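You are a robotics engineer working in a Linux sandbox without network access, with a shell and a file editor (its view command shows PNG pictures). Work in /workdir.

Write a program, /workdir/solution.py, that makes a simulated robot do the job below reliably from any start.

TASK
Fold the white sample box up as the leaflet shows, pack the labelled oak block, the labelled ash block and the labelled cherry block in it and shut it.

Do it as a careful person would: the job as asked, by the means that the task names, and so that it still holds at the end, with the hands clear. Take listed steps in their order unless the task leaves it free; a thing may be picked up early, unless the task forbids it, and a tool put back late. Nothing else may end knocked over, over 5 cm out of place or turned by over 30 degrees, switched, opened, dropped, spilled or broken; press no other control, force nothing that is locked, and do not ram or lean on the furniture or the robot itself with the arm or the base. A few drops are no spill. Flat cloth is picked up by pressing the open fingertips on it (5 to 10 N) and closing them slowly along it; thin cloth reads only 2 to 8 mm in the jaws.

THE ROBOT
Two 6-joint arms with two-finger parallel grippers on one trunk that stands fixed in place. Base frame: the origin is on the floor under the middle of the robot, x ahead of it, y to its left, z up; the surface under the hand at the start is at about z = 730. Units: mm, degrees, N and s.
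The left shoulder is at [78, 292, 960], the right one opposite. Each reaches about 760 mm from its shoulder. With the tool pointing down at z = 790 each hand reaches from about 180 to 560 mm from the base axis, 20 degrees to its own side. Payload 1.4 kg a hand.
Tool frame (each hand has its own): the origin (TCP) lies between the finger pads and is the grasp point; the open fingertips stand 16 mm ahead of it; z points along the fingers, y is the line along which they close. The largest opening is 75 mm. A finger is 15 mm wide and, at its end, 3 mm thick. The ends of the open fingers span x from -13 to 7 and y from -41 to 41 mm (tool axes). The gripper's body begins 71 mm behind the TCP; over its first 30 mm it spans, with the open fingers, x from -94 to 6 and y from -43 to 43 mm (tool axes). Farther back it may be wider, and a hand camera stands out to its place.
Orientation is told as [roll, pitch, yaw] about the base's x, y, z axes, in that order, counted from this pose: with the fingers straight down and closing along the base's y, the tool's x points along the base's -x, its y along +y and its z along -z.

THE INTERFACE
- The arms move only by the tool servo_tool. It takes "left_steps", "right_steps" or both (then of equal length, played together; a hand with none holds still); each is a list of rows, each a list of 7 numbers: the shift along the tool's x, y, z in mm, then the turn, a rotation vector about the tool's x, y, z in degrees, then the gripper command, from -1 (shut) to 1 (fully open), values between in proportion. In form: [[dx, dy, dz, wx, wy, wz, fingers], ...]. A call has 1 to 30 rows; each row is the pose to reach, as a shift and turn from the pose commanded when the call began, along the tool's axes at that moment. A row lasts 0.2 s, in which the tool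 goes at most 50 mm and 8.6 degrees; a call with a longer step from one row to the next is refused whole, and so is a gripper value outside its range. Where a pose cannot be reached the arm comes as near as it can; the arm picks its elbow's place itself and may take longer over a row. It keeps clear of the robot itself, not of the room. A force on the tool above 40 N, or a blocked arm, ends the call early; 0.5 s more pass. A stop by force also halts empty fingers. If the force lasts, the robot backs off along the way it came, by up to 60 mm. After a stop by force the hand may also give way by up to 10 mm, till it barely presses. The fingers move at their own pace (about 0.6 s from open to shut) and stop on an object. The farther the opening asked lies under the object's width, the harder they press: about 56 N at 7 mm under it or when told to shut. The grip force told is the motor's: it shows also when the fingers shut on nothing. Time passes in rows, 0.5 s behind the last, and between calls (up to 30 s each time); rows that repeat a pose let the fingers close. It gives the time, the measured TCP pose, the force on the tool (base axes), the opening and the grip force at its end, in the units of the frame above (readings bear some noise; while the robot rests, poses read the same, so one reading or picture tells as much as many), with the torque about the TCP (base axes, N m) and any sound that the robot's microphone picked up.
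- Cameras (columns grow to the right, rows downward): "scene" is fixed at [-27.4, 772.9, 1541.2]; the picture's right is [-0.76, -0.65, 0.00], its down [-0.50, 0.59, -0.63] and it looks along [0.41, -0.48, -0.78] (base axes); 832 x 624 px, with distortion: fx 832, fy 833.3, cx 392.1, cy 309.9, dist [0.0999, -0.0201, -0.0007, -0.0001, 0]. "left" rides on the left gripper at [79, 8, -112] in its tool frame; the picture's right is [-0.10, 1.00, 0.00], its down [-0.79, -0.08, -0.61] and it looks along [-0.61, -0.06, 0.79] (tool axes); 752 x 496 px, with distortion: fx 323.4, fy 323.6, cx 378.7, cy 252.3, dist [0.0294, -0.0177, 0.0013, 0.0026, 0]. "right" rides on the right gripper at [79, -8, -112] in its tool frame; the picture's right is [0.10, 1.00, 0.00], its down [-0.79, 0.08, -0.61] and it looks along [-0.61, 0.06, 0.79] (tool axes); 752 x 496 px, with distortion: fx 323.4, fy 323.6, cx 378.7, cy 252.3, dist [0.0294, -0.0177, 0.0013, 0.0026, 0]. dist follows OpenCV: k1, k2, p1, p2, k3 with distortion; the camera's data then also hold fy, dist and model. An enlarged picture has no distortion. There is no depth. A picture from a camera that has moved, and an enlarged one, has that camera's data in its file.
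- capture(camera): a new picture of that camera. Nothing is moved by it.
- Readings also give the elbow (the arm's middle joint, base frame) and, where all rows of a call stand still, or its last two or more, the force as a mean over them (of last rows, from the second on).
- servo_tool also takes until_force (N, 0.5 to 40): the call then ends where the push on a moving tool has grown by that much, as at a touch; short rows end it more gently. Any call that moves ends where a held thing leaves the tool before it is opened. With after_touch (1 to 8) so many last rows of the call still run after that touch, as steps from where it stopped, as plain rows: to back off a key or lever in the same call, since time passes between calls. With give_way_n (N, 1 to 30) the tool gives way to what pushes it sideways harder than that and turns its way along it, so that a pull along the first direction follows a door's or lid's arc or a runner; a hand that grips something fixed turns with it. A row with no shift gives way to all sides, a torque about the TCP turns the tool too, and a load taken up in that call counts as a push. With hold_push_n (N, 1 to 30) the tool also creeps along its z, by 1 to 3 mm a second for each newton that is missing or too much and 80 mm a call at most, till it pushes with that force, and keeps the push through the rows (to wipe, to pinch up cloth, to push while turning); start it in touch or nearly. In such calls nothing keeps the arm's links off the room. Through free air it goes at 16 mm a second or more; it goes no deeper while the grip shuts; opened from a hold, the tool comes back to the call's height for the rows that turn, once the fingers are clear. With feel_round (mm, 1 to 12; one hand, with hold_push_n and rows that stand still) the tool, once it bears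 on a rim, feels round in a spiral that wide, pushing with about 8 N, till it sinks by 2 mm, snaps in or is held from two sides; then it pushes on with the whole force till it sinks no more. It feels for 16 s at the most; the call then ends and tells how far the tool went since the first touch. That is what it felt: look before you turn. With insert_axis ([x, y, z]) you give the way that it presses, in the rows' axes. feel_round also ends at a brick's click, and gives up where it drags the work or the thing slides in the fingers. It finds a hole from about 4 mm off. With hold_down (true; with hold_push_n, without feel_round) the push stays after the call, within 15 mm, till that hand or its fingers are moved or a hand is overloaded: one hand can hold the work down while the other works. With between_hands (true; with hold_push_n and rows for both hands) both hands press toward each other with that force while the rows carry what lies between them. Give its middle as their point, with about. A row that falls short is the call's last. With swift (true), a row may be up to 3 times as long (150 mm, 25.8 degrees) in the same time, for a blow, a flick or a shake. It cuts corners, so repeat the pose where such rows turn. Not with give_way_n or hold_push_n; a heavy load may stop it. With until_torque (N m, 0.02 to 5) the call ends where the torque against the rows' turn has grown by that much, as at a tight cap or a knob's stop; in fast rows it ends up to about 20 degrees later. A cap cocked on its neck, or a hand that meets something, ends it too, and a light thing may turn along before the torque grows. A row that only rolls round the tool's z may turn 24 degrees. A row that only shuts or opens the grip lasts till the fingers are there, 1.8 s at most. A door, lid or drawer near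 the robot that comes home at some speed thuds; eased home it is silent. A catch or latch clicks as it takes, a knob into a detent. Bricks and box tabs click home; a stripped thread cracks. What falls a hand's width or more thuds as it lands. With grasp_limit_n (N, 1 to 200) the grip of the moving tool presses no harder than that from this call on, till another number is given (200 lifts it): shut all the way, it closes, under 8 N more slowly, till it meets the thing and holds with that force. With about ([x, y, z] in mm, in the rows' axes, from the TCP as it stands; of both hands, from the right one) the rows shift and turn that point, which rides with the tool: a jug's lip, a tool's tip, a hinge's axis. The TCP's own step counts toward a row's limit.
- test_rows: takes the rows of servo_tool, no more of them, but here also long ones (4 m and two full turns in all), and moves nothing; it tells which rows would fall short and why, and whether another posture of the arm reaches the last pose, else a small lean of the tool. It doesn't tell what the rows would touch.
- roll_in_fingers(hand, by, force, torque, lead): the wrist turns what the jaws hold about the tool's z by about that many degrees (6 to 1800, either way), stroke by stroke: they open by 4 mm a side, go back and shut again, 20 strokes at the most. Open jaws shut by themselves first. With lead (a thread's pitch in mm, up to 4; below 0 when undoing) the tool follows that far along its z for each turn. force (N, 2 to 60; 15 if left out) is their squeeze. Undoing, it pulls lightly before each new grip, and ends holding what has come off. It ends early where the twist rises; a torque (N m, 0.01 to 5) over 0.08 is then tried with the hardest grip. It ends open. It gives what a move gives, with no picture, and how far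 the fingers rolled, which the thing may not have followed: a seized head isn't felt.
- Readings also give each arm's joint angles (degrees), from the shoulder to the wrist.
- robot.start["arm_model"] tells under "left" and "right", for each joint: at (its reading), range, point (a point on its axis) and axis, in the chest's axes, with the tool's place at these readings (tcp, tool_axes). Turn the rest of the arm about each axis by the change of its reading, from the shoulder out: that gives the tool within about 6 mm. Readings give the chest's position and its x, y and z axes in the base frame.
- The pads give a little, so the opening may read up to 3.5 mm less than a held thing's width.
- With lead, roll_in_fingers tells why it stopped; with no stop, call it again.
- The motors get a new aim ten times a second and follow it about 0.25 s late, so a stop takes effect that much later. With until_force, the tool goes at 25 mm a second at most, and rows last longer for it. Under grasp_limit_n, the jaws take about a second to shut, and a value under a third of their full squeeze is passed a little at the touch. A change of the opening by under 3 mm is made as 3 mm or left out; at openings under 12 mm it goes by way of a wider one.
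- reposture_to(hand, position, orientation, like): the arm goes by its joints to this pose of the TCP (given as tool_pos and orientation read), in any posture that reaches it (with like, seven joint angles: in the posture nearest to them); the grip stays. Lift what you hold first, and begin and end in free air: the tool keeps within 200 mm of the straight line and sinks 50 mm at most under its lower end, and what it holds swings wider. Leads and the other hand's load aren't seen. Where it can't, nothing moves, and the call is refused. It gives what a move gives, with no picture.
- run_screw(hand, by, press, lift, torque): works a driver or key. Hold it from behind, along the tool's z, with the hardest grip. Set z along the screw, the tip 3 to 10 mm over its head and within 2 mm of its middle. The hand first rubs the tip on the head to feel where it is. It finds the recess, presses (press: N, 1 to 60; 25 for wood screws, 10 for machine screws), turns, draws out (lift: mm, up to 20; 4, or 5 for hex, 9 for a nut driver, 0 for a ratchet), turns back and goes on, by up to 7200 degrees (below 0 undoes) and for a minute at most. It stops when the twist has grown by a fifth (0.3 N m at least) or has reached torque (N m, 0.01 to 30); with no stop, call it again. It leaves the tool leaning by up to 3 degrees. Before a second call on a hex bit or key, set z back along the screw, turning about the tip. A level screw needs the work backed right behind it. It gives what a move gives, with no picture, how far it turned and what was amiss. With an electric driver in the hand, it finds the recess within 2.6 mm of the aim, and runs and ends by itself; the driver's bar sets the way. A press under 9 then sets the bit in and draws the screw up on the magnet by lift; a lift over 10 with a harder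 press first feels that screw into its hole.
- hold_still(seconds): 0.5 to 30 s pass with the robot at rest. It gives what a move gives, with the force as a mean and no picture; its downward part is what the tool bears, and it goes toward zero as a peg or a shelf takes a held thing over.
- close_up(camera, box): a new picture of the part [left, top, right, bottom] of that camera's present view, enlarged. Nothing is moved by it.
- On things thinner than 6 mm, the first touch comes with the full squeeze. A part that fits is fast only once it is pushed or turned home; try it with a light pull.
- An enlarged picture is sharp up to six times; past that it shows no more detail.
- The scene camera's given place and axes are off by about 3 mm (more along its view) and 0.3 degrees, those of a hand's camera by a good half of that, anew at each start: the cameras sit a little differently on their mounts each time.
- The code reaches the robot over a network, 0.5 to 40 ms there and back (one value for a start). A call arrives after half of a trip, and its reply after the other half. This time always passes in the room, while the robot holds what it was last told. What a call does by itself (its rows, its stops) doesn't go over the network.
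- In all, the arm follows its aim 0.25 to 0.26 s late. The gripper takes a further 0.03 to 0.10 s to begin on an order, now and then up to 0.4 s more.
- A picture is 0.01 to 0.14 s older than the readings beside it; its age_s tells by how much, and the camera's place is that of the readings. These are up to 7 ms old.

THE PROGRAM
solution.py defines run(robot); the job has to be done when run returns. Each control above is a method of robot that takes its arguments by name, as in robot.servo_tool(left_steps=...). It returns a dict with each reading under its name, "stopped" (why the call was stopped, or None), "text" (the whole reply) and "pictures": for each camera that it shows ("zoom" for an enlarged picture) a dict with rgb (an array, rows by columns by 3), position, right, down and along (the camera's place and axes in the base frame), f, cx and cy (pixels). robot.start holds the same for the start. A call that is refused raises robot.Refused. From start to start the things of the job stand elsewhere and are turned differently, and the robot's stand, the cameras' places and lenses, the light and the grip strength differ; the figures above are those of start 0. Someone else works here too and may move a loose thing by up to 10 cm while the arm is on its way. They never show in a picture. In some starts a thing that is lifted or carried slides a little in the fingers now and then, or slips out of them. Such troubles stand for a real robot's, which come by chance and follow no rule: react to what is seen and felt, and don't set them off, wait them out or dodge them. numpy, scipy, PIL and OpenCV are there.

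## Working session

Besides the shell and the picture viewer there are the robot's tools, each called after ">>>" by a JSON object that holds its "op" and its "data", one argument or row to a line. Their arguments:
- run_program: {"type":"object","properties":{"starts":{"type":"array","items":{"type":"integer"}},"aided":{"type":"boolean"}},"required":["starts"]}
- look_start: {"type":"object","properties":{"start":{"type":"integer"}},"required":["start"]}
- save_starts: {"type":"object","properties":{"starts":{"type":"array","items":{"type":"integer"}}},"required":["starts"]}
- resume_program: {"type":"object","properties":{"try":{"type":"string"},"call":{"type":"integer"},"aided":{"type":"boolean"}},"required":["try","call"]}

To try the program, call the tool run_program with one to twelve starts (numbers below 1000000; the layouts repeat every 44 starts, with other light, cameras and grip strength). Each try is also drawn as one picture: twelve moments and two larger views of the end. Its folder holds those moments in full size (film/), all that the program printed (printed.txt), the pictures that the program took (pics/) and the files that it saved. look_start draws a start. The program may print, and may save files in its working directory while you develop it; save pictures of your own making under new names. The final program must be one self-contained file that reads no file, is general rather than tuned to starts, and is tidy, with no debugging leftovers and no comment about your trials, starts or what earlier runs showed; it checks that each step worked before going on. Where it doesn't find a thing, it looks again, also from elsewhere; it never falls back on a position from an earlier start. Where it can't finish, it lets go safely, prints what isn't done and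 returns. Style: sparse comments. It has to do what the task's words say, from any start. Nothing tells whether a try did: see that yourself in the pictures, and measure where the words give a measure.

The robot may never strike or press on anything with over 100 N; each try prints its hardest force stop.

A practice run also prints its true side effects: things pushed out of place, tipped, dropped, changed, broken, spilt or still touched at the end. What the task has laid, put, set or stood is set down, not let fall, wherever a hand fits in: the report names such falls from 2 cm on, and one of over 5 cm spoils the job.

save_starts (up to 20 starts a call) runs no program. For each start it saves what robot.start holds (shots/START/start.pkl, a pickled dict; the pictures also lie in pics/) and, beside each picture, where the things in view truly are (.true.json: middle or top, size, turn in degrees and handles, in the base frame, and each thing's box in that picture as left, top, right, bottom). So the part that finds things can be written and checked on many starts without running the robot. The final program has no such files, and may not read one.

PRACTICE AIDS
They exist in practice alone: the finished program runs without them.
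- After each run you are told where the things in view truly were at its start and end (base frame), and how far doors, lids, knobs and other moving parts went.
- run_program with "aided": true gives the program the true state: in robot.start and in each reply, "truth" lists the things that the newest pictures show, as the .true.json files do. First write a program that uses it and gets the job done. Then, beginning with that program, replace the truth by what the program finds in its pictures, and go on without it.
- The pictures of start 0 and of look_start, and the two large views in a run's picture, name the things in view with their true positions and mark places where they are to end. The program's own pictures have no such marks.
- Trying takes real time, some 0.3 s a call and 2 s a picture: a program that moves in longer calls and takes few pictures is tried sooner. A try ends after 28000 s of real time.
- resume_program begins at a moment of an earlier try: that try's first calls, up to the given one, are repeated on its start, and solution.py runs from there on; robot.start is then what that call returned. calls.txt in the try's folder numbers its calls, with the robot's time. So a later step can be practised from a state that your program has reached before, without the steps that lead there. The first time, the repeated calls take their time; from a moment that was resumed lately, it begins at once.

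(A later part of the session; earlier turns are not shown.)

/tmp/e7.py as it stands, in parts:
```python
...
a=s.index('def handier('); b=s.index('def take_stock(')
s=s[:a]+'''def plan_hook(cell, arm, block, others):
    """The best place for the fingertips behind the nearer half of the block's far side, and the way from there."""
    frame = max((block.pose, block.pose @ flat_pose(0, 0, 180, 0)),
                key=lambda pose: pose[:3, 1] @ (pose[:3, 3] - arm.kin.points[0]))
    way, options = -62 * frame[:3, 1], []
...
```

```bash
cd /workdir; sed -n 1,122p src/cell.py; sed -n 153,172p src/cell.py; sed -n 240,273p src/lid.py
```

```text
# ---------------------------------------------------------------- looking

class Cell:
    """The robot, and what is known of the things before it."""

    def __init__(self, robot):
        self.robot, self.reply, self.heard = robot, robot.start, ''
        self.box, self.angles, self.locked = flat_pose(400, 170, 0), dict.fromkeys(CREASES, 0.0), set()
        self.mount_errors = {name: np.zeros(6) for name in MOUNT}
        self.obstacles, self.table_edge = {}, 0.0
        self.chosen, self.failures = None, Counter()
        self.arms = {hand: Arm(self, hand) for hand in ('left', 'right')}

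    def other(self, arm):
        return self.arms['left' if arm.hand == 'right' else 'right']

    def card(self, names=PANELS, above=8.0):
        return apply(self.box, card_points(self.angles, names, above))

    def order(self, control, **arguments):
        self.reply = getattr(self.robot, control)(**arguments)
        self.heard += self.reply.get('heard') or ''
        return self.reply

    def wait(self, seconds=0.5):
        self.order('hold_still', seconds=seconds)

    def look(self, name):
        return View(self, name, self.robot.capture(camera=name)['pictures'][name])

    def zoom(self):
        scene = self.robot.start['pictures']['scene']
        local = apply(inv(camera_pose(scene)), self.card(above=-9)[:-1])
        pixels = local[:, :2] / local[:, 2:] * scene['f'] + (scene['cx'], scene['cy'])
        part = np.clip([pixels.min(0) - 45, pixels.max(0) + 45], 0, scene['rgb'].shape[1::-1]).astype(int)
        return View(self, 'scene', self.robot.close_up(camera='scene', box=part.ravel().tolist())['pictures']['zoom'])


def in_sight(cameras, points):
    """For each place of a hand's camera, the share of the points that the gripper leaves in its picture."""
    local = (points - cameras[:, None, :3, 3]) @ cameras[:, :3, :3]
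    x, y = np.moveaxis(local[..., :2] / np.maximum(local[..., 2:], 1), -1, 0)
    return ((np.abs(x) < 1.08) & (y > -0.73) & (y < 0.9 * np.maximum(0, np.abs(x) - 0.35) - 0.2)).mean(1)


def lookouts(arm, middle, distances, slants, count=4000):
    """Places of the arm's camera that have the middle in the upper half of the picture."""
    low, high = (-180, slants[0], -180, -28, distances[0]), (180, slants[1], 180, -20, distances[1])
    draws = np.random.default_rng(len(arm.cell.failures)).uniform(low, high, (count, 5))
    rays = Rotation.from_euler('ZYZ', draws[:, :3] + (0, 180, 0), degrees=True)
    cameras = np.tile(np.eye(4), (count, 1, 1))
    cameras[:, :3, :3] = (rays * Rotation.from_euler('X', draws[:, 3:4], degrees=True)).as_matrix()
    cameras[:, :3, 3] = middle - draws[:, 4:] * rays.apply(UP)
    return cameras


def go_look(cell, arm, points, earlier=(), distances=(270, 400), slants=(15, 50), focus=None):
    """Takes the arm's camera to where it sees these points, in a posture unlike those of earlier views."""
    focus, other, now = points if focus is None else focus, cell.other(arm), arm.goal() @ arm.mount
    middle = (points.min(0) + points.max(0) + 2 * focus.mean(0)) / 4
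    cameras = np.r_[[now], lookouts(arm, middle, distances, slants)]
    q, slack = arm.kin.inverse(cameras @ inv(arm.mount))
    rays = cameras[:, :3, 3] - middle
    distance = np.linalg.norm(rays, axis=1)
    merit = 20 * in_sight(cameras, points) + 20 * in_sight(cameras, focus) - np.abs(q - arm.q).max(1) / 25 - distance / 50
    merit += np.minimum(rays[:, 1] * (1 if arm.hand == 'left' else -1), 60) / 25
    merit[0] += 3 if distances[0] < distance[0] < distances[1] + 30 and rays[0, 2] > distance[0] * cos(slants[1] + 3) else -99
    if len(earlier):
        merit += np.minimum(cdist(q, np.array(earlier)).min(1), 80) / 4
    best = np.argsort(-merit)
    best = best[slack[best] > 6][:300]
    poses = cameras[best] @ inv(arm.mount)
    centres = balls(arm, poses, 75.0)
    margin = np.min([room(cell, arm, poses, 75.0) + 10, apart(centres, cell.card()), centres[:, TIPS, 2].min(1) - TABLE - 55,
                     between(centres, bulk(other)) - 10], 0)
    for i in best[margin > 25][:4]:
        with suppress(Trouble):
            return travel(cell, arm, cameras[i] @ inv(arm.mount)) if i else None


def check(cell, *worked):
    """Looks at the box with all cameras, and again from elsewhere while they leave doubt."""
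    box, angles, views, tries = cell.box, dict(cell.angles), [], []
    shown = {name for crease in worked for name in family(crease)}
    for again in range(4):
        points = cell.card(above=-9)[:-1:6]
        for arm in cell.arms.values():
            go_look(cell, arm, points, [view.q for view in views if view.arm is arm], focus=cell.card(shown or PANELS, -9)[:-1:3])
        cell.wait()
        views = views[-3:] + [cell.look('left'), cell.look('right'), cell.zoom() if again < 2 else cell.look('scene')]
        fit = track(cell, views, worked)
        report(cell, views, worked, fit.doubts)  #D
        if fit.share > 0.6 and again or fit.share > 0.7 and all(fit.doubts[name] < 3 or name == 'inner' for name in worked):
            return
        if fit.share < 0.6:
            cell.box, cell.angles = box, dict(angles)
        tries.append(fit)
    fit = max(tries, key=lambda fit: fit.share)
    if fit.share < 0.45:
        raise Trouble('the box is not to be seen')
    cell.box, cell.angles = fit.box, fit.angles


def glance(cell, arm):
    """Just before a hand touches the box: whether it is still there, and just where as seen from this hand."""
    cell.wait()
    last, angles, view, fits = cell.box, cell.angles, cell.look(arm.hand), []
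    locate(cell, [view, cell.look('scene')])
    seen = cell.box
    for box, credit in ((last, 1.15), (seen, 1.0)):
        cell.box, cell.angles = box, dict(angles)
        view.reset()
        doubts = refine(cell, [view], (3, 2, 1.5), {name: 2.0 for name in CREASES if angles[name] > 3}, shift=2.0)
        found, share = support(cell, [view])
        fits.append(Fit(credit * (found + 10), share * (found > 40), cell.box, cell.angles, doubts))
    _, share, cell.box, cell.angles, _ = max(fits, key=lambda fit: fit.merit)
    glanced(cell, [view], last)  #D
    if np.any(np.greater(gap(last, seen), (14, 4) if share > 0.75 else (7, 2.5))):
        raise Trouble('the box has moved')


def scout(cell, arm, spot, earlier=(), radius=130):
    """The blocks that this hand's camera sees from above the spot."""
    ring = np.arange(0, 360, 20)
    go_look(cell, arm, spot + radius * np.c_[cos(ring), sin(ring), 0 * ring], earlier, (280, 420), (0, 28 + 6 * len(earlier)))
    cell.wait()
    return blocks_in(cell, cell.look(arm.hand), spot, radius + 110)


def blocks_in(cell, view, spot, span):
    board, *corners = cell.obstacles['board']
    blocks = []
    for block in find_blocks(view, spot, span, TABLE + BOARD[2] + BLOCK[2]):
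        ray = apply(block.pose, (LABEL_PLACE, 0, BLOCK[2] / 2)) - view.eye
        drop = 0 if outside(apply(inv(board), block.pose[:3, 3]), *corners) < 0 else BOARD[2] - CARD / 2
        blocks.append(block._replace(pose=T(p=-drop * ray / ray[2]) @ block.pose))
    spotted(cell, view, blocks)  #D
    return blocks


def find_board(cell, views):
        choice = Choice(score, push, ()) if score < -10 else self.pushes.rate(box, only=push)
        return choice._replace(score=min(score, choice.score))


def lifting(cell):
    lifts = [Lift(cell, cell.arms['left'], side, splay) for side in (1, -1) for splay in (8, 16, 24)]
    return Job(cell, lifts, family('back'), [lid_angles(slope) for slope in (45, 90)], front_holds(cell, 90))


def blocks_in_sight(cell):
    return scout(cell, cell.arms['right'], cell.box[:3, 3] + 20 * UP, radius=90)


def shut(cell):
    left, moving = cell.arms['left'], family('back')
    cell.failures.clear()
    for _ in range(8):
        if lid_slope(cell) < 20:
            perform(cell, lifting(cell), ['back', 'lid'], 3.0)
        elif lid_slope(cell) < 145:
            perform(cell, Shutting(cell), ['back', 'lid'], 2.0)
        else:
            presses = [Press(cell, left, side, lean) for side in (-1, 1) for lean in (-36, -24, -12, 0)]
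            perform(cell, Job(cell, presses, moving, [], tuck_props()), ['back', 'lid'], -99.0)
        if lid_slope(cell) > 177:
            cell.wait(8)
            check(cell, 'back', 'lid')
        if lid_slope(cell) > 177 and not blocks_in_sight(cell):
            return
        if 'wing+' in cell.locked and not 145 < lid_slope(cell) < 177:
            cell.locked -= set(TUCKED)
            check(cell, *moving)
        cell.failures[cell.chosen] += 1
    raise Trouble('the lid stays ajar')
```

```bash
cd /workdir; python3 - <<'E'
import cv2,numpy as np
d='runs/095_start1763/pics/'
ims=[cv2.imread(d+f) for f in ('1012_right.png','1034_right.png','1038_right.png','1065_right.png')]
cv2.imwrite('view/a.png',np.vstack([np.hstack(ims[:2]),np.hstack(ims[2:])]))
E
```

```text
(no output)
```

View /workdir/view/a.png

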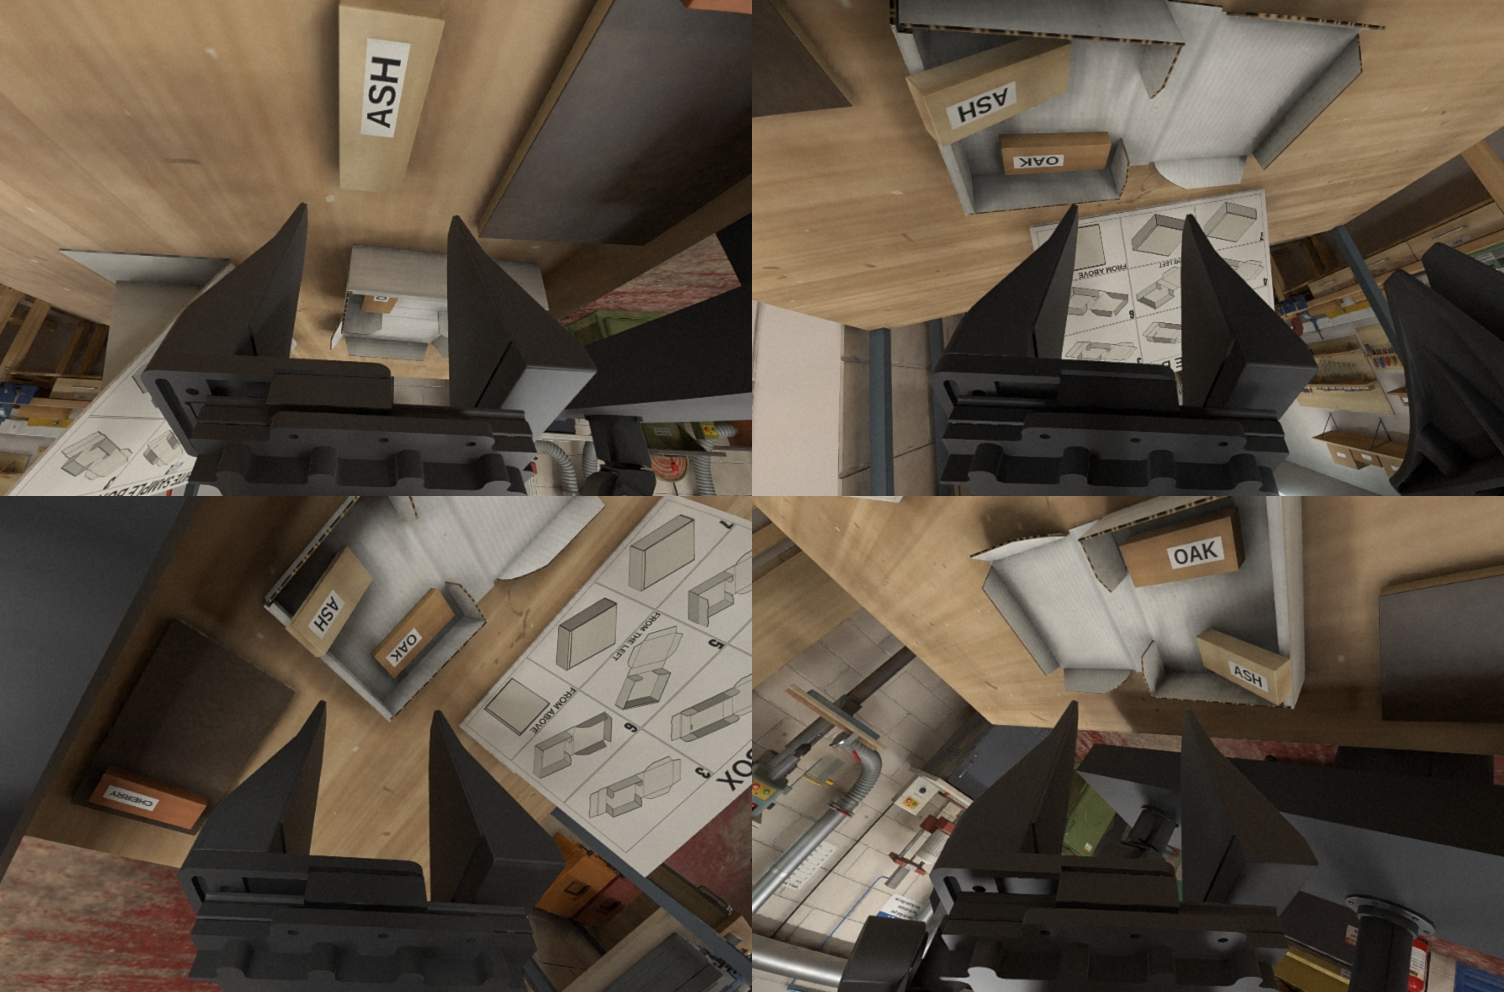

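```bash
cd /workdir; cp solution.py old/last_run_095.py; cat > solution.py <<'E'
def run(robot):
    r = robot.start
    print(r['right_tool_pos'], r['right_orientation'], r['right_opening'], r['right_force'])
    for cam in ('right', 'scene', 'left'):
        c = robot.capture(camera=cam)
        for t in c.get('truth') or []:
            s = str(t)
            if 'block' in s or 'wall top' in s or 'base' in s:
                print(cam, s[:330])
E
sed -n 310,446p src/fold.py; sed -n 500,621p src/fold.py
```

```text
class Roll(Flap):
    """The inner fingertip stands the front up and takes the inner wall over and down; then the jaws squeeze it home."""
    MOMENT, SNUG = 220.0, 9.0

    def behind(self, front, bend, off=0.0, load=1.0):
        top = min(0.75 * bend, 50)
        end, edge, slope = chain(front, top, bend - top)
        slope = max(slope, 95)
        tip = edge - np.interp(slope, (100, 150), (24, 20)) * vec(cos(slope), sin(slope)) + (2 * max(sin(slope), 0) + off, 0)
        push, lift = load * self.MOMENT * tip[::-1] / (tip @ tip)
        width = max(14, end[0] - tip[0] + np.interp(slope, (105, 140), (0, 24)))
        return self.aim(*tip, self.tilt, width, push, lift, finger=-1)

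    def wiping(self, height, extra=0.0, push=1.2):
        """From the inner fingertip's height on down; the outer finger keeps it from slipping off the inner wall."""
        width = np.interp(height, (20, 30, 40, 50, 56, 62), (18, 23, 28, 34, 44, 52))
        press = np.interp(height, (20, 35, 58, 66), (6, 9, 6, 3)) + extra
        return self.aim(max(1.5 - width, -30), max(height - 8, 12), np.interp(height, (28, 50), (0, self.tilt)), width,
                        np.interp(height, (20, 35), (0, push)), -press, finger=-1)

    def strain(self, spots):
        return self.off_line(spots) / 12

    def rest(self):
        return self.cell.angles['front'], bend_of(self.cell.angles, 'inner')

    def squeeze(self, width, press=0.0, opening=None, tilt=0.0, height=14.0):
        return pressing(self.aim(1.5, height, tilt, width), press)._replace(opening=width if opening is None else opening)

    def outline(self):
        start = self.behind(*self.rest(), 14, 0)
        return [lifted(start, 50), start, self.behind(70, 60), self.wiping(58), self.wiping(35, 4), self.squeeze(10, 9)]

    def perform(self, hold, ridge):
        super().perform(hold)
        seated = 7 < self.arm.read('opening') < 11 and self.seat(ridge)
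        self.go(self.squeeze(10, 0, 24 if seated else 75), hold=2)
        told(self, 'open', True)  #D
        retreat(self.cell, self.arm, 70)

    def roll(self, front, bend):
        self.go(self.behind(front, bend, 14, 0), step=15, ease=True)
        self.arm.settle()
        self.go(self.behind(front, bend, 0, 0), step=8, grasp_limit_n=200)
        SPY.watch = self  #D
        self.follow(*[self.behind(front, bend, 0, load)
                      for front, bend, load in np.linspace((front + 6, bend + 10, 0.3), (87, min(bend + 30, 120), 1), 6)])
        SPY.watch = None  #D
        extra, push = 0.0, 1.2
        for _ in range(18):
            height = self.tip(-1)[1]
            if height < 19:
                break
            self.go(self.wiping(height, extra, push), step=4)
            told(self, 'wipe %d' % extra, True)  #D
            if self.tip(-1)[1] < height - 3:
                extra /= 2
            elif extra < 7.5 - 3 * min(push, 0):
                extra += 3
            else:
                # Pressed hard on the sides, the front wall levers its ears in under the inner wall.
                self.go(self.wiping(height + 8, -3, -1.5), step=4, hold=2)
                told(self, 'eased', True)  #D
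                extra, push = 3.0, max(push - 1.4, -1.0)

    def run(self):
        self.roll(*self.rest())
        self.clamp()

    def clamp(self):
        """The tabs wedge on the base unless the hand eases upward as it squeezes."""
        for tilt in (0, 0, -3, 3, -3, 0, -6, 4, -6, 0):
            self.go(self.squeeze(10, -2, 0, tilt), hold=6, grasp_limit_n=200)
            told(self, 'hard', True)  #D
            if self.tip(-1)[1] > 26:
                self.go(self.squeeze(10, 2, 0), hold=6, grasp_limit_n=9)
                for press in (10, 14, 17, 20):
                    if self.tip(-1)[1] > 20:
                        self.go(self.squeeze(10, press, 0), hold=4, step=2)
                told(self, 'down', True)  #D
            elif self.arm.read('opening') < 11:
                break
        self.go(self.squeeze(10, 0, 0), grasp_limit_n=200)

    def latched(self):
        return self.cell.heard.count('click') > 1

    def seat(self, ridge):
        """The other hand presses on the wall top, while the jaws hold the tabs over their slots and stroke them down."""
        cell, presser = self.cell, Work(self.cell, self.cell.other(self.arm))
        cell.angles.update(LATCHED)
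        presser.arm.opening = ridge.opening
        travel(cell, presser.arm, cell.box @ lifted(ridge, 28).pose)
        presser.sight()
        for width in self.SNUG + vec(0, -0.4, 0.4, -0.8):
            self.go(self.squeeze(width), hold=4)
            told(self, 'held', True)  #D
            presser.stand(ridge, -ridge.force[2])
            told(self, 'ridge', True); note('   presser', presser.where(ridge.at), presser.arm.read('force'))  #D
            if not self.latched():
                self.go(self.squeeze(width, 8, height=8), hold=10, step=2)
                told(self, 'stroked', True)  #D
            self.go(self.squeeze(14), hold=10, step=2)
            told(self, 'loosed', True)  #D
            presser.step_off(ridge, 8)
            if self.latched():
                break
            self.clamp()
        retreat(cell, presser.arm, 50)
        return self.latched()


class Reroll(Roll):
    """For an inner wall that has stuck half way home."""

    def outline(self):
        return [lifted(self.astride(), 55), self.astride(), self.squeeze(40, 6), self.squeeze(10, 9)]

    def astride(self):
        return self.aim(14, 14, 0, 66)

    def roll(self, front, bend):
        self.go(self.astride(), step=15, ease=True)
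        self.go(self.squeeze(40), self.squeeze(24, 4), self.squeeze(18, 2), step=4, grasp_limit_n=200)


def on_ridge():
    """Shut jaws whose ends lie across the wall top."""
    aims = [Aim(placed((u, -82.5, 52), rv((0, tilt, 0)) @ leaning(heading, lean)), NONE, TIP, 0.0)
            for u in (-72, -50, 50, 72) for heading in (-115, -90, -65, 65, 90, 115)
            for lean in (-10, 0, 10) for tilt in range(-45, 46, 15)]
    return Holds(aims, 28.0, slice(-1, None), card_points(LATCHED, ['back']), 116.0)


# name: how far the ear is turned, and where it should come to rest. The front wall is to find its ears in its way,
# or it pushes them under the inner wall; the back wall is to find them out of its way.
EARS = {'back ear+': (165.0, 85), 'front ear+': (132.0, 60), 'back ear-': (165.0, 85), 'front ear-': (132.0, 60)}
LATCHED = {'front': 90.0, 'top': 88.0, 'inner': 92.0, 'front ear+': 90.0, 'front ear-': 90.0, 'side+': 90.0, 'side-': 90.0}


def bend(cell, name, stroke, goal, least):
    """Works at a crease till it rests at the goal, or till some strokes have gained nothing."""
    cell.failures.clear()
    while cell.angles[name] < goal and cell.failures.total() < (14 if cell.angles[name] < least else 2):
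        before = cell.angles[name]
        stroke(cell, name)
        if cell.angles[name] < before + 1.5:
            cell.failures[cell.chosen] += 1
    if cell.angles[name] < least:
        raise Trouble('a flap keeps springing back')


def curling(cell, name):
    """A flap has to be well ajar before it can be nipped."""
    height = FLAPS[name][2] * sin(cell.angles[name])
    pinches = Pinch.ways(cell, name, tilts=(32, 19)) if height < 16 else []
    nips = Nip.ways(cell, name) if height > 6 else []
    for work in pinches:
        work.cost += (32 - work.tilt) / 2.6 + 3 * max(0, height - 7.5)
    for work in nips:
        work.cost += 5 * max(0, 9.5 - height)
    return Job(cell, pinches + nips, family(name))


def curl(cell, name):
    perform(cell, curling(cell, name), [name])


def side_stroke(cell, name):
    if cell.angles[name] < 48:
        curl(cell, name)
    else:
        perform(cell, Job(cell, Tilt.ways(cell, name, range(-45, 46, 15)), family(name)), family(name))


def ear_stroke(cell, name):
    moving, sweep = [name, PANELS[name][0]], [{name: a} for a in (0, 60, 100, 150)]
    spots = BASE_SPOTS + LID_SPOTS + ([] if cell.locked else FRONT_SPOTS)
    perform(cell, Job(cell, Ear.ways(cell, name), moving, sweep, standing_on(spots, 12.0)), moving, 6.0)


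def tuck_stroke(cell, name):
    if cell.angles[name] < 44:
        curl(cell, name)
    else:
        perform(cell, Job(cell, Hook.ways(cell, name, (0, -10, 10), (22, 8)), [name], [{name: a} for a in (60, 100, 150)],
                          standing_on(BASE_SPOTS, 18.0)), [name])


def fold_sides(cell):
    for name in sorted(('side+', 'side-'), key=lambda name: -curling(cell, name).rate(cell.box).score):
        bend(cell, name, side_stroke, 76, 68)


def fold_ears(cell):
    for name, (_, goal) in EARS.items():
        bend(cell, name, ear_stroke, goal, goal - 12)


def square_sides(cell):
    for name in ('side+', 'side-'):
        if cell.angles[name] < 78:
            perform(cell, gripping(cell, name), [name], 6.0)


def stand_front(cell):
    """Raises the front wall till it stays ajar, and creases its top."""
    def raising():
        return Job(cell, Raise.ways(cell, 'front', leans, (14,)), moving, [{'front': 35, 'top': 16, 'inner': 30}], holds)
    moving, leans, holds = family('front'), (0, -10, 10), standing_on(BACK_SPOTS, 14.0)
    for count in range(10):
        if cell.angles['front'] > 24:
            creasing = Job(cell, Crease.ways(cell, 'front', leans), moving, [{'front': 80, 'top': 6, 'inner': 10}], holds)
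            if perform(cell, creasing, ['front', 'inner']) and cell.angles['front'] > 18:
                return
        else:
            if sum(cell.angles[name] for name in moving) < 10 + 4 * min(count, 4):
                perform(cell, Both(Job(cell, FrontPinch.ways(cell, 'inner', tilts=(33,)), moving), raising()), ['inner'], 8.0)
            perform(cell, raising(), ['front', 'inner'])
            if cell.angles['front'] > 24:
                continue
        cell.failures[cell.chosen] += 1
    raise Trouble('the front wall keeps springing back')


def raise_front(cell):
    cell.failures.clear()
    stand_front(cell)


def roll_front(cell):
    cell.failures.clear()
    cell.heard = ''
    for again in range(6):
        stuck = cell.angles['front'] > 75
        if stuck:
            cell.angles.update(top=50.0, inner=110.0)
        else:
            if again:
                stand_front(cell)
            square_sides(cell)
        works = (Reroll if stuck else Roll).ways(cell, 'front', (0, -10, 10, -20, 20), (12,), 40)
        perform(cell, Job(cell, works, family('front') + ['front ear+', 'front ear-'], [{'front': 85, 'top': 30, 'inner': 60}],
                          standing_on(BACK_SPOTS, 16.0), on_ridge()), ['front', 'inner'])
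        if abs(cell.angles['front'] - 90) < 7 and cell.heard.count('click') > 1:
            cell.angles.update(LATCHED)
            cell.locked.update(LATCHED)
            return
        cell.failures[cell.chosen] += 1
    raise Trouble('the tabs stay out of their slots')


def fold_lid_flaps(cell):
    """The wings are left splayed: they hold the lid shut by bearing on the side walls."""
    for name in ('wing+', 'wing-'):
        bend(cell, name, curl, 48, 40)
    bend(cell, 'tuck', tuck_stroke, 95, 86)
    if min(cell.angles['back ear+'], cell.angles['back ear-']) < 82:
        fold_ears(cell)
```

>>> {"op": "resume_program", "data": {
  "try": "095_start1763",
  "call": 976,
  "aided": true
}}

```text
start 1763: the program ran to its end; ended at 1708 s after 3 calls; force stops 0; side effects: sample ash is still touched; picture: runs/096_start1763/film.png
truly, at the start (base frame, mm): white sample box middle [356.0, 238.0, 731.0], turned 0.0 degrees; labelled oak block middle [250.0, -31.0, 751.0], turned 180.0 degrees; white sample box inside top [355.0, 240.0, 733.0], turned 0.0 degrees; labelled ash block middle [250.0, -111.0, 751.0], turned 180.0 degrees; labelled cherry block middle [250.0, -191.0, 751.0], turned 180.0 degrees; order board middle [250.0, -111.0, 736.0], turned 180.0 degrees; white sample box inner wall middle [357.0, 73.0, 731.0], turned to 0.0 degrees (shut 90.0, open 0.0); white sample box wall top middle [357.0, 100.0, 731.0], turned to -0.0 degrees (shut 90.0, open 0.0); white sample box left front ear middle [236.0, 125.0, 731.0], turned to -0.0 degrees (shut 90.0, open 0.0); white sample box front wall middle [356.0, 127.0, 731.0], turned to -0.0 degrees (shut 90.0, open 0.0); white sample box left side middle [235.0,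 237.0, 731.0], turned to 0.0 degrees (shut 90.0, open 0.0); white sample box right front ear middle [477.0, 127.0, 731.0], turned to -0.0 degrees (shut 90.0, open 0.0); white sample box left back ear middle [234.0, 347.0, 731.0], turned to 0.0 degrees (shut 90.0, open 0.0); white sample box back wall middle [355.0, 349.0, 731.0], turned to -0.0 degrees (shut 90.0, open 0.0); white sample box right side middle [476.0, 239.0, 731.0], turned to 0.0 degrees (shut 90.0, open 0.0); white sample box right back ear middle [475.0, 349.0, 731.0], turned to 0.0 degrees (shut 90.0, open 0.0)
truly, at the end (base frame, mm): white sample box middle [346.0, 153.0, 731.0], turned -7.0 degrees; labelled oak block middle [401.0, 158.0, 742.0], turned -98.0 degrees; white sample box inside top [346.0, 155.0, 733.0], turned -7.0 degrees; labelled ash block middle [287.0, 113.0, 806.0], turned -97.0 degrees; labelled cherry block middle [250.0, -191.0, 751.0], turned 180.0 degrees; white sample box left side middle [250.0, 166.0, 756.0], turned to 89.1 degrees (shut 90.0, open 0.0); white sample box wall top middle [336.0, 70.0, 780.0], turned to 88.3 degrees (shut 90.0, open 0.0); white sample box left back ear middle [287.0, 244.0, 756.0], turned to 92.6 degrees (shut 90.0, open 0.0); white sample box inner wall middle [336.0, 74.0, 756.0], turned to 90.8 degrees (shut 90.0, open 0.0); white sample box front wall middle [335.0, 67.0, 756.0], turned to 89.4 degrees (shut 90.0, open 0.0); white sample box back wall middle [360.0, 263.0, 731.0], turned to 0.0 degrees (shut 90.0, open 0.0); white sample box right back ear middle [426.0, 227.0, 756.0], turned to 90.4 degrees (shut 90.0, open 0.0); white sample box right side middle [442.0, 141.0, 756.0], turned to 89.0 degrees (shut 90.0,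 open 0.0); white sample box left lid wing middle [273.0, 384.0, 747.0], turned to 58.2 degrees (shut 90.0, open 0.0); white sample box lid middle [374.0, 368.0, 731.0], turned to -0.0 degrees (shut 90.0, open 0.0); white sample box right lid wing middle [475.0, 358.0, 748.0], turned to 60.3 degrees (shut 90.0, open 0.0)
truly, parts that move: white sample box inner wall turns from 90 (shut) to 0 (open) degrees: 0 at the start, 0 to 121.3 on the way, 90.8 at the end; white sample box wall top turns from 90 (shut) to 0 (open) degrees: -0 at the start, -0.6 to 89 on the way, 88.3 at the end; white sample box left front ear turns from 90 (shut) to 0 (open) degrees: -0 at the start, -10.3 to 131.2 on the way, 89.6 at the end; white sample box front wall turns from 90 (shut) to 0 (open) degrees: -0 at the start, -3.7 to 91.8 on the way, 89.4 at the end; white sample box left side turns from 90 (shut) to 0 (open) degrees: 0 at the start, 0 to 141 on the way, 89.1 at the end; white sample box right front ear turns from 90 (shut) to 0 (open) degrees: -0 at the start, -14.8 to 128 on the way, 89.6 at the end; white sample box left back ear turns from 90 (shut) to 0 (open) degrees: 0 at the start, -10.6 to 164.6 on the way, 92.6 at the end; white sample box back wall turns from 90 (shut) to 0 (open) degrees: -0 at the start, -1.3 to 1.4 on the way, 0 at the end
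[286.3, 173.8, 826.2] [-0.8, -27.1, 82.9] 41.3 [-1.2, -3.5, 0.7]
right {'name': 'labelled oak block', 'centre': [401.0, 158.0, 742.0], 'size': [110.0, 42.0, 18.0], 'yaw': -98.0, 'tilt': 0, 'foot_top_z': [733.0, 751.0]}
right {'name': 'labelled ash block', 'centre': [287.0, 113.0, 806.0], 'size': [110.0, 42.0, 18.0], 'yaw': -97.0, 'tilt': 1, 'foot_top_z': [796.0, 816.0]}
right {'name': 'labelled cherry block', 'centre': [250.0, -191.0, 751.0], 'size': [110.0, 42.0, 18.0], 'yaw': 180.0, 'tilt': 0, 'foot_top_z': [742.0, 760.0]}
right {'name': 'white sample box wall top', 'centre': [336.0, 70.0, 780.0], 'moves': 'turns', 'axis': [-0.99, 0.13, 0.0], 'pivot': [335.0, 67.0, 779.0], 'now': 88.3, 'shut_open': [90.0, 0.0]}
scene {'name': 'labelled oak block', 'centre': [401.0, 158.0, 742.0], 'size': [110.0, 42.0, 18.0], 'yaw': -98.0, 'tilt': 0, 'foot_top_z': [733.0, 751.0]}
scene {'name': 'labelled ash block', 'centre': [287.0, 113.0, 806.0], 'size': [110.0, 42.0, 18.0], 'yaw': -97.0, 'tilt': 1, 'foot_top_z': [796.0, 816.0]}
scene {'name': 'labelled cherry block', 'centre': [250.0, -191.0, 751.0], 'size': [110.0, 42.0, 18.0], 'yaw': 180.0, 'tilt': 0, 'foot_top_z': [742.0, 760.0]}
scene {'name': 'white sample box wall top', 'centre': [336.0, 70.0, 780.0], 'moves': 'turns', 'axis': [-0.99, 0.13, 0.0], 'pivot': [335.0, 67.0, 779.0], 'now': 88.3, 'shut_open': [90.0, 0.0]}
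left {'name': 'labelled oak block', 'centre': [401.0, 158.0, 742.0], 'size': [110.0, 42.0, 18.0], 'yaw': -98.0, 'tilt': 0, 'foot_top_z': [733.0, 751.0]}
left {'name': 'labelled ash block', 'centre': [287.0, 113.0, 806.0], 'size': [110.0, 42.0, 18.0], 'yaw': -97.0, 'tilt': 1, 'foot_top_z': [796.0, 816.0]}
left {'name': 'labelled cherry block', 'centre': [250.0, -191.0, 751.0], 'size': [110.0, 42.0, 18.0], 'yaw': 180.0, 'tilt': 0, 'foot_top_z': [742.0, 760.0]}
left {'name': 'white sample box wall top', 'centre': [336.0, 70.0, 780.0], 'moves': 'turns', 'axis': [-0.99, 0.13, 0.0], 'pivot': [335.0, 67.0, 779.0], 'now': 88.3, 'shut_open': [90.0, 0.0]}
```

```bash
cd /workdir; ls runs/096_start1763/pics; python3 - <<'E'
import cv2,numpy as np,glob
fs=sorted(glob.glob('runs/096_start1763/pics/*.png'))
ims=[cv2.resize(cv2.imread(f),(752,496)) for f in fs[-3:]]+[cv2.imread('runs/095_start1763/pics/947_right.png')]
cv2.imwrite('view/a.png',np.vstack([np.hstack(ims[:2]),np.hstack(ims[2:])]))
E
sed -n 67,118p src/see.py; sed -n 131,140p src/see.py; cat src/dbg.py | head -60
```

```text
1042_right.json
1042_right.png
1043_scene.json
1043_scene.png
1044_left.json
1044_left.png
class View:
    """A picture, with the distance from each pixel to the nearest white edge of each direction."""
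    BINS = 12

    def __init__(self, cell, name, picture):
        self.cell, self.name, self.arm, self.slip = cell, name, cell.arms.get(name), np.zeros(6)
        self.f, self.centre = vec(picture['f'], picture.get('fy', picture['f'])), vec(picture['cx'], picture['cy'])
        self.rgb, self.mount = np.ascontiguousarray(picture['rgb']), camera_pose(picture)
        self.size = vec(*self.rgb.shape[1::-1])
        if picture.get('dist') is not None:
            K = np.r_[np.c_[np.diag(self.f), self.centre], [UP]]
            maps = cv2.initUndistortRectifyMap(K, np.array(picture['dist']), None, K, self.rgb.shape[1::-1], cv2.CV_32F)
            self.rgb = cv2.remap(self.rgb, *maps, cv2.INTER_CUBIC, borderMode=cv2.BORDER_REPLICATE)
        if self.arm:
            self.q = self.arm.kin.inverse((self.mount @ inv(self.arm.mount))[None])[0][0]
            self.mount = self.arm.mount
        self.locate()
        logs = np.log(cv2.GaussianBlur(self.rgb.astype(np.float32), (0, 0), 0.8) + 15)
        self.white = logs[..., 2] - 0.72 * logs[..., 0]
        self.covered = self.cover()
        self.distances = self.chamfer()

    def locate(self):
        self.carrier, self.axes, self.pivots = self.arm.kin.chain(self.q + self.arm.offset) if self.arm else (np.eye(4), 0, 0)
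        error = self.cell.mount_errors[self.name] + self.slip
        self.pose = self.carrier @ T(rv(error[3:]) @ self.mount[:3, :3], self.mount[:3, 3] + error[:3])
        self.eye = self.pose[:3, 3]

    def reset(self):
        self.slip[:] = 0
        self.locate()

    def project(self, points):
        """Pixels and depths."""
        local = (points - self.eye) @ self.pose[:3, :3]
        return local[..., :2] / np.maximum(local[..., 2:], 1) * self.f + self.centre, local[..., 2]

    def cover(self):
        mask = np.zeros(self.white.shape, np.uint8)
        for arm in self.cell.arms.values():
            centres = balls(arm, arm.pose()[None], arm.read('opening'))[0]
            for centre, radius, pixel, depth in zip(centres, RADII, *self.project(centres)):
                if depth > radius + 8 and np.abs(pixel).max() < 5000:
                    size = self.f[0] * (radius + 2 + 5 * (arm is not self.arm)) * np.linalg.norm(centre - self.eye) / depth ** 2
                    cv2.circle(mask, tuple(np.round(pixel).astype(int).tolist()), int(size), 1, -1)
        slab = np.stack(np.meshgrid(np.linspace(-150, 170, 17), np.linspace(-435, 435, 30), (810, 857)), -1).reshape(-1, 3)
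        pixels, depth = self.project(slab)
        if (depth > 30).any():
            cv2.fillConvexPoly(mask, cv2.convexHull(pixels[depth > 30].astype(np.int32)), 1)
        mask[:3], mask[-3:], mask[:, :3], mask[:, -3:] = 1, 1, 1, 1
        return mask > 0

    def spots(self, points, along):
        """For edge points: pixels, the way to the white side, pixels per mm, and how much each counts."""
        pixels, depth = self.project(points)
        step = self.project(points + along)[0] - pixels
        length = np.linalg.norm(step, axis=-1) + 1e-9
        x, y = np.moveaxis((pixels + 0.5).clip(0, self.size - 1).astype(int), -1, 0)
        seen = (depth > 25) & ~self.covered[y, x]
        normals = step[..., ::-1] * (1, -1) / length[..., None]
        return pixels, normals, self.f[0] / np.maximum(depth, 25), seen * np.minimum(length * 1.4, 1)


# ---------------------------------------------------------------- dev harness
import pickle, os, time, traceback, resource
np.set_printoptions(suppress=True,linewidth=170,precision=1)
TN={'front wall':'front','wall top':'top','inner wall':'inner','back wall':'back','lid':'lid','lid flap':'tuck'}
for w,t in(('left','-'),('right','+')): TN.update({w+' side':'side'+t,w+' front ear':'front ear'+t,w+' back ear':'back ear'+t,w+' lid wing':'wing'+t})
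short=lambda n:n.replace('front ear','fe').replace('back ear','be')
class Spy:
    def __init__(s,robot):
        s.r=robot; s.start=robot.start; s.Refused=robot.Refused; s.log=[]; s.n=0; s.pic=0; s.ang={}; s.said={}; s.box=None; s.pic0=0; s.blocks={}; s.t=0; s.aided='truth' in robot.start; s.ck={}; s.step=0; s.watch=None
    def __getattr__(s,name):
        def call(**kw):
            r=getattr(s.r,name)(**kw); s.n+=1; s.t=r.get('time',s.t); s.pic+=bool(r.get('pictures'))
            if r.get('pictures'):
                for t in r.get('truth') or []:
                    n=t['name'].replace('white sample box ','')
                    if n in TN: s.ang[TN[n]]=t['now']
                    if n=='white sample box': s.box=t
                    if 'block' in n: s.blocks[n[9:-6]]=t
            d={k:v for k,v in r.items() if k not in('pictures','text')}; d['kind']=name+' '+kw.get('camera',''); d['n']=s.n; d['pic']=s.pic
            d['arms']={h:{k:np.copy(v) for k,v in vars(a).items() if k in('offset','bias','opening','sent','q','side','torque','force')} for h,a in s.cell.arms.items()}
            d['box']=s.cell.box.copy(); d['angles']=dict(s.cell.angles); d['mount']={k:v.copy() for k,v in s.cell.mount_errors.items()}; s.log.append(d)
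            if r.get('stopped') or r.get('heard'): note('  !!',(r.get('stopped') or '')[:75],r.get('heard') or '')
            m=re.search(r'.{0,60}(would meet|short by).{0,110}',r.get('text') or '')
            if m: note('  !!',m[0])
            return r
        return call
SPY=None; LOG=open('log.txt','w'); T0=time.time()
def note(*a): print(SPY.n if SPY else 0,*a,file=LOG,flush=True)
def changes():
    new={n:round(v) for n,v in SPY.ang.items() if abs(v-SPY.said.get(n,0))>1.6}; SPY.said.update(new); b=SPY.box
    bb=b and (*map(round,b['centre'][:2]),round(b['yaw']),b['tilt']); old=SPY.said.get(0,(0,0,0,0)); ch=bb and np.abs(np.subtract(bb,old)).max()>1
    if ch: SPY.said[0]=bb
    return ' '.join(f'{short(n)}={v}' for n,v in new.items())+(' box%s'%(bb,) if ch else '')
def peek(c,cam='scene'):
    c.zoom() if cam=='scene' else c.robot.capture(camera=cam); note('   peek p%d'%SPY.pic,changes())
def told(w,tag,pic=False):
    if pic and SPY.aided: w.cell.zoom() if pic=='scene' else w.cell.robot.capture(camera=w.arm.hand)
    note('  ',tag,'g',w.arm.read('opening'),w.arm.read('grasp_force'),*([np.round(w.tip(),1),np.round(w.tip(-1),1)] if hasattr(w,'tip') else []),('p%d '%SPY.pic+changes()) if pic and SPY.aided else '')
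def boxerr(c):
    b=SPY.box
    return np.r_[c.box[:2,3]-b['centre'][:2],yaw_of(c.box)-b['yaw']] if b else np.r_[c.box[:2,3],yaw_of(c.box)]
def report(c,views,worked,doubts):
    f,sh=support(c,views); tb=lambda n:bend_of(SPY.ang,n) if n in SPY.ang and (n!='inner' or 'top' in SPY.ang) else None
    bad=' '.join(f'{short(n)}:{bend_of(c.angles,n):.0f}/{tb(n):.0f}' for n in CREASES if n!='top' and tb(n) is not None and abs(bend_of(c.angles,n)-tb(n))>5)
    note(f'check p{SPY.pic} t{SPY.t:.0f} sup {f:.0f} {sh:.2f} err',boxerr(c),' '.join(f'{short(n)}~{bend_of(c.angles,n):.1f}+-{doubts[n]:.1f}' for n in worked),'|',changes(),'BAD '+bad if bad else '')
def glanced(c,views,last):
    D=inv(last)@c.box; note('  glance p%d'%SPY.pic,np.r_[D[:2,3],yaw_of(D)],'sup %.0f %.2f'%support(c,views[:1]))
def calibrated(c,views,frame,score):
    note('calibrated',[v.name[0] for v in views].count('l'),[v.name[0] for v in views].count('r'),'err',boxerr(c),'leaflet',frame[:2,3],round(score),'slip',np.round(np.std([v.slip for v in views if v.arm],0),2).tolist(),'min share %.2f'%min(support(c,[v])[1] for v in views))
    for h,a in c.arms.items(): note('  ',h,a.offset,c.mount_errors[h])
def spotted(c,view,blocks):
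    def e(b):
        t=min(SPY.blocks.items(),key=lambda t:np.linalg.norm(b.pose[:2,3]-t[1]['centre'][:2]),default=None)
        return (t[0],b.pose[:3,3]-t[1]['centre'],round(wrap(yaw_of(b.pose)-t[1]['yaw']))) if t else (b.pose[:3,3],round(yaw_of(b.pose)))
    note('  blocks p%d'%SPY.pic,*[x for b in blocks for x in (b.name,*e(b),'m%.0f'%b.misfit,';')])
def tell(c,ch):
    w=ch.work; note('DO',type(w).__name__,getattr(w,'name',''),w.arm.hand,[float(x) for x in w.key[2:]],'score',round(ch.score),*[x for h in ch.holds for x in ('hold',apply(h.pose,h.at)[:2],h.pose[:3,2],h.force[2].round())],'at',np.r_[c.box[:2,3],yaw_of(c.box)].round())
def checkpoint(c):
    SPY.ck[SPY.n]=pickle.dumps(dict(cell={k:v for k,v in vars(c).items() if k not in('robot','arms','failures','chosen')},arms={h:{k:v for k,v in vars(a).items() if k not in('cell','kin','brace')} for h,a in c.arms.items()},step=SPY.step,pic=SPY.pic))
```

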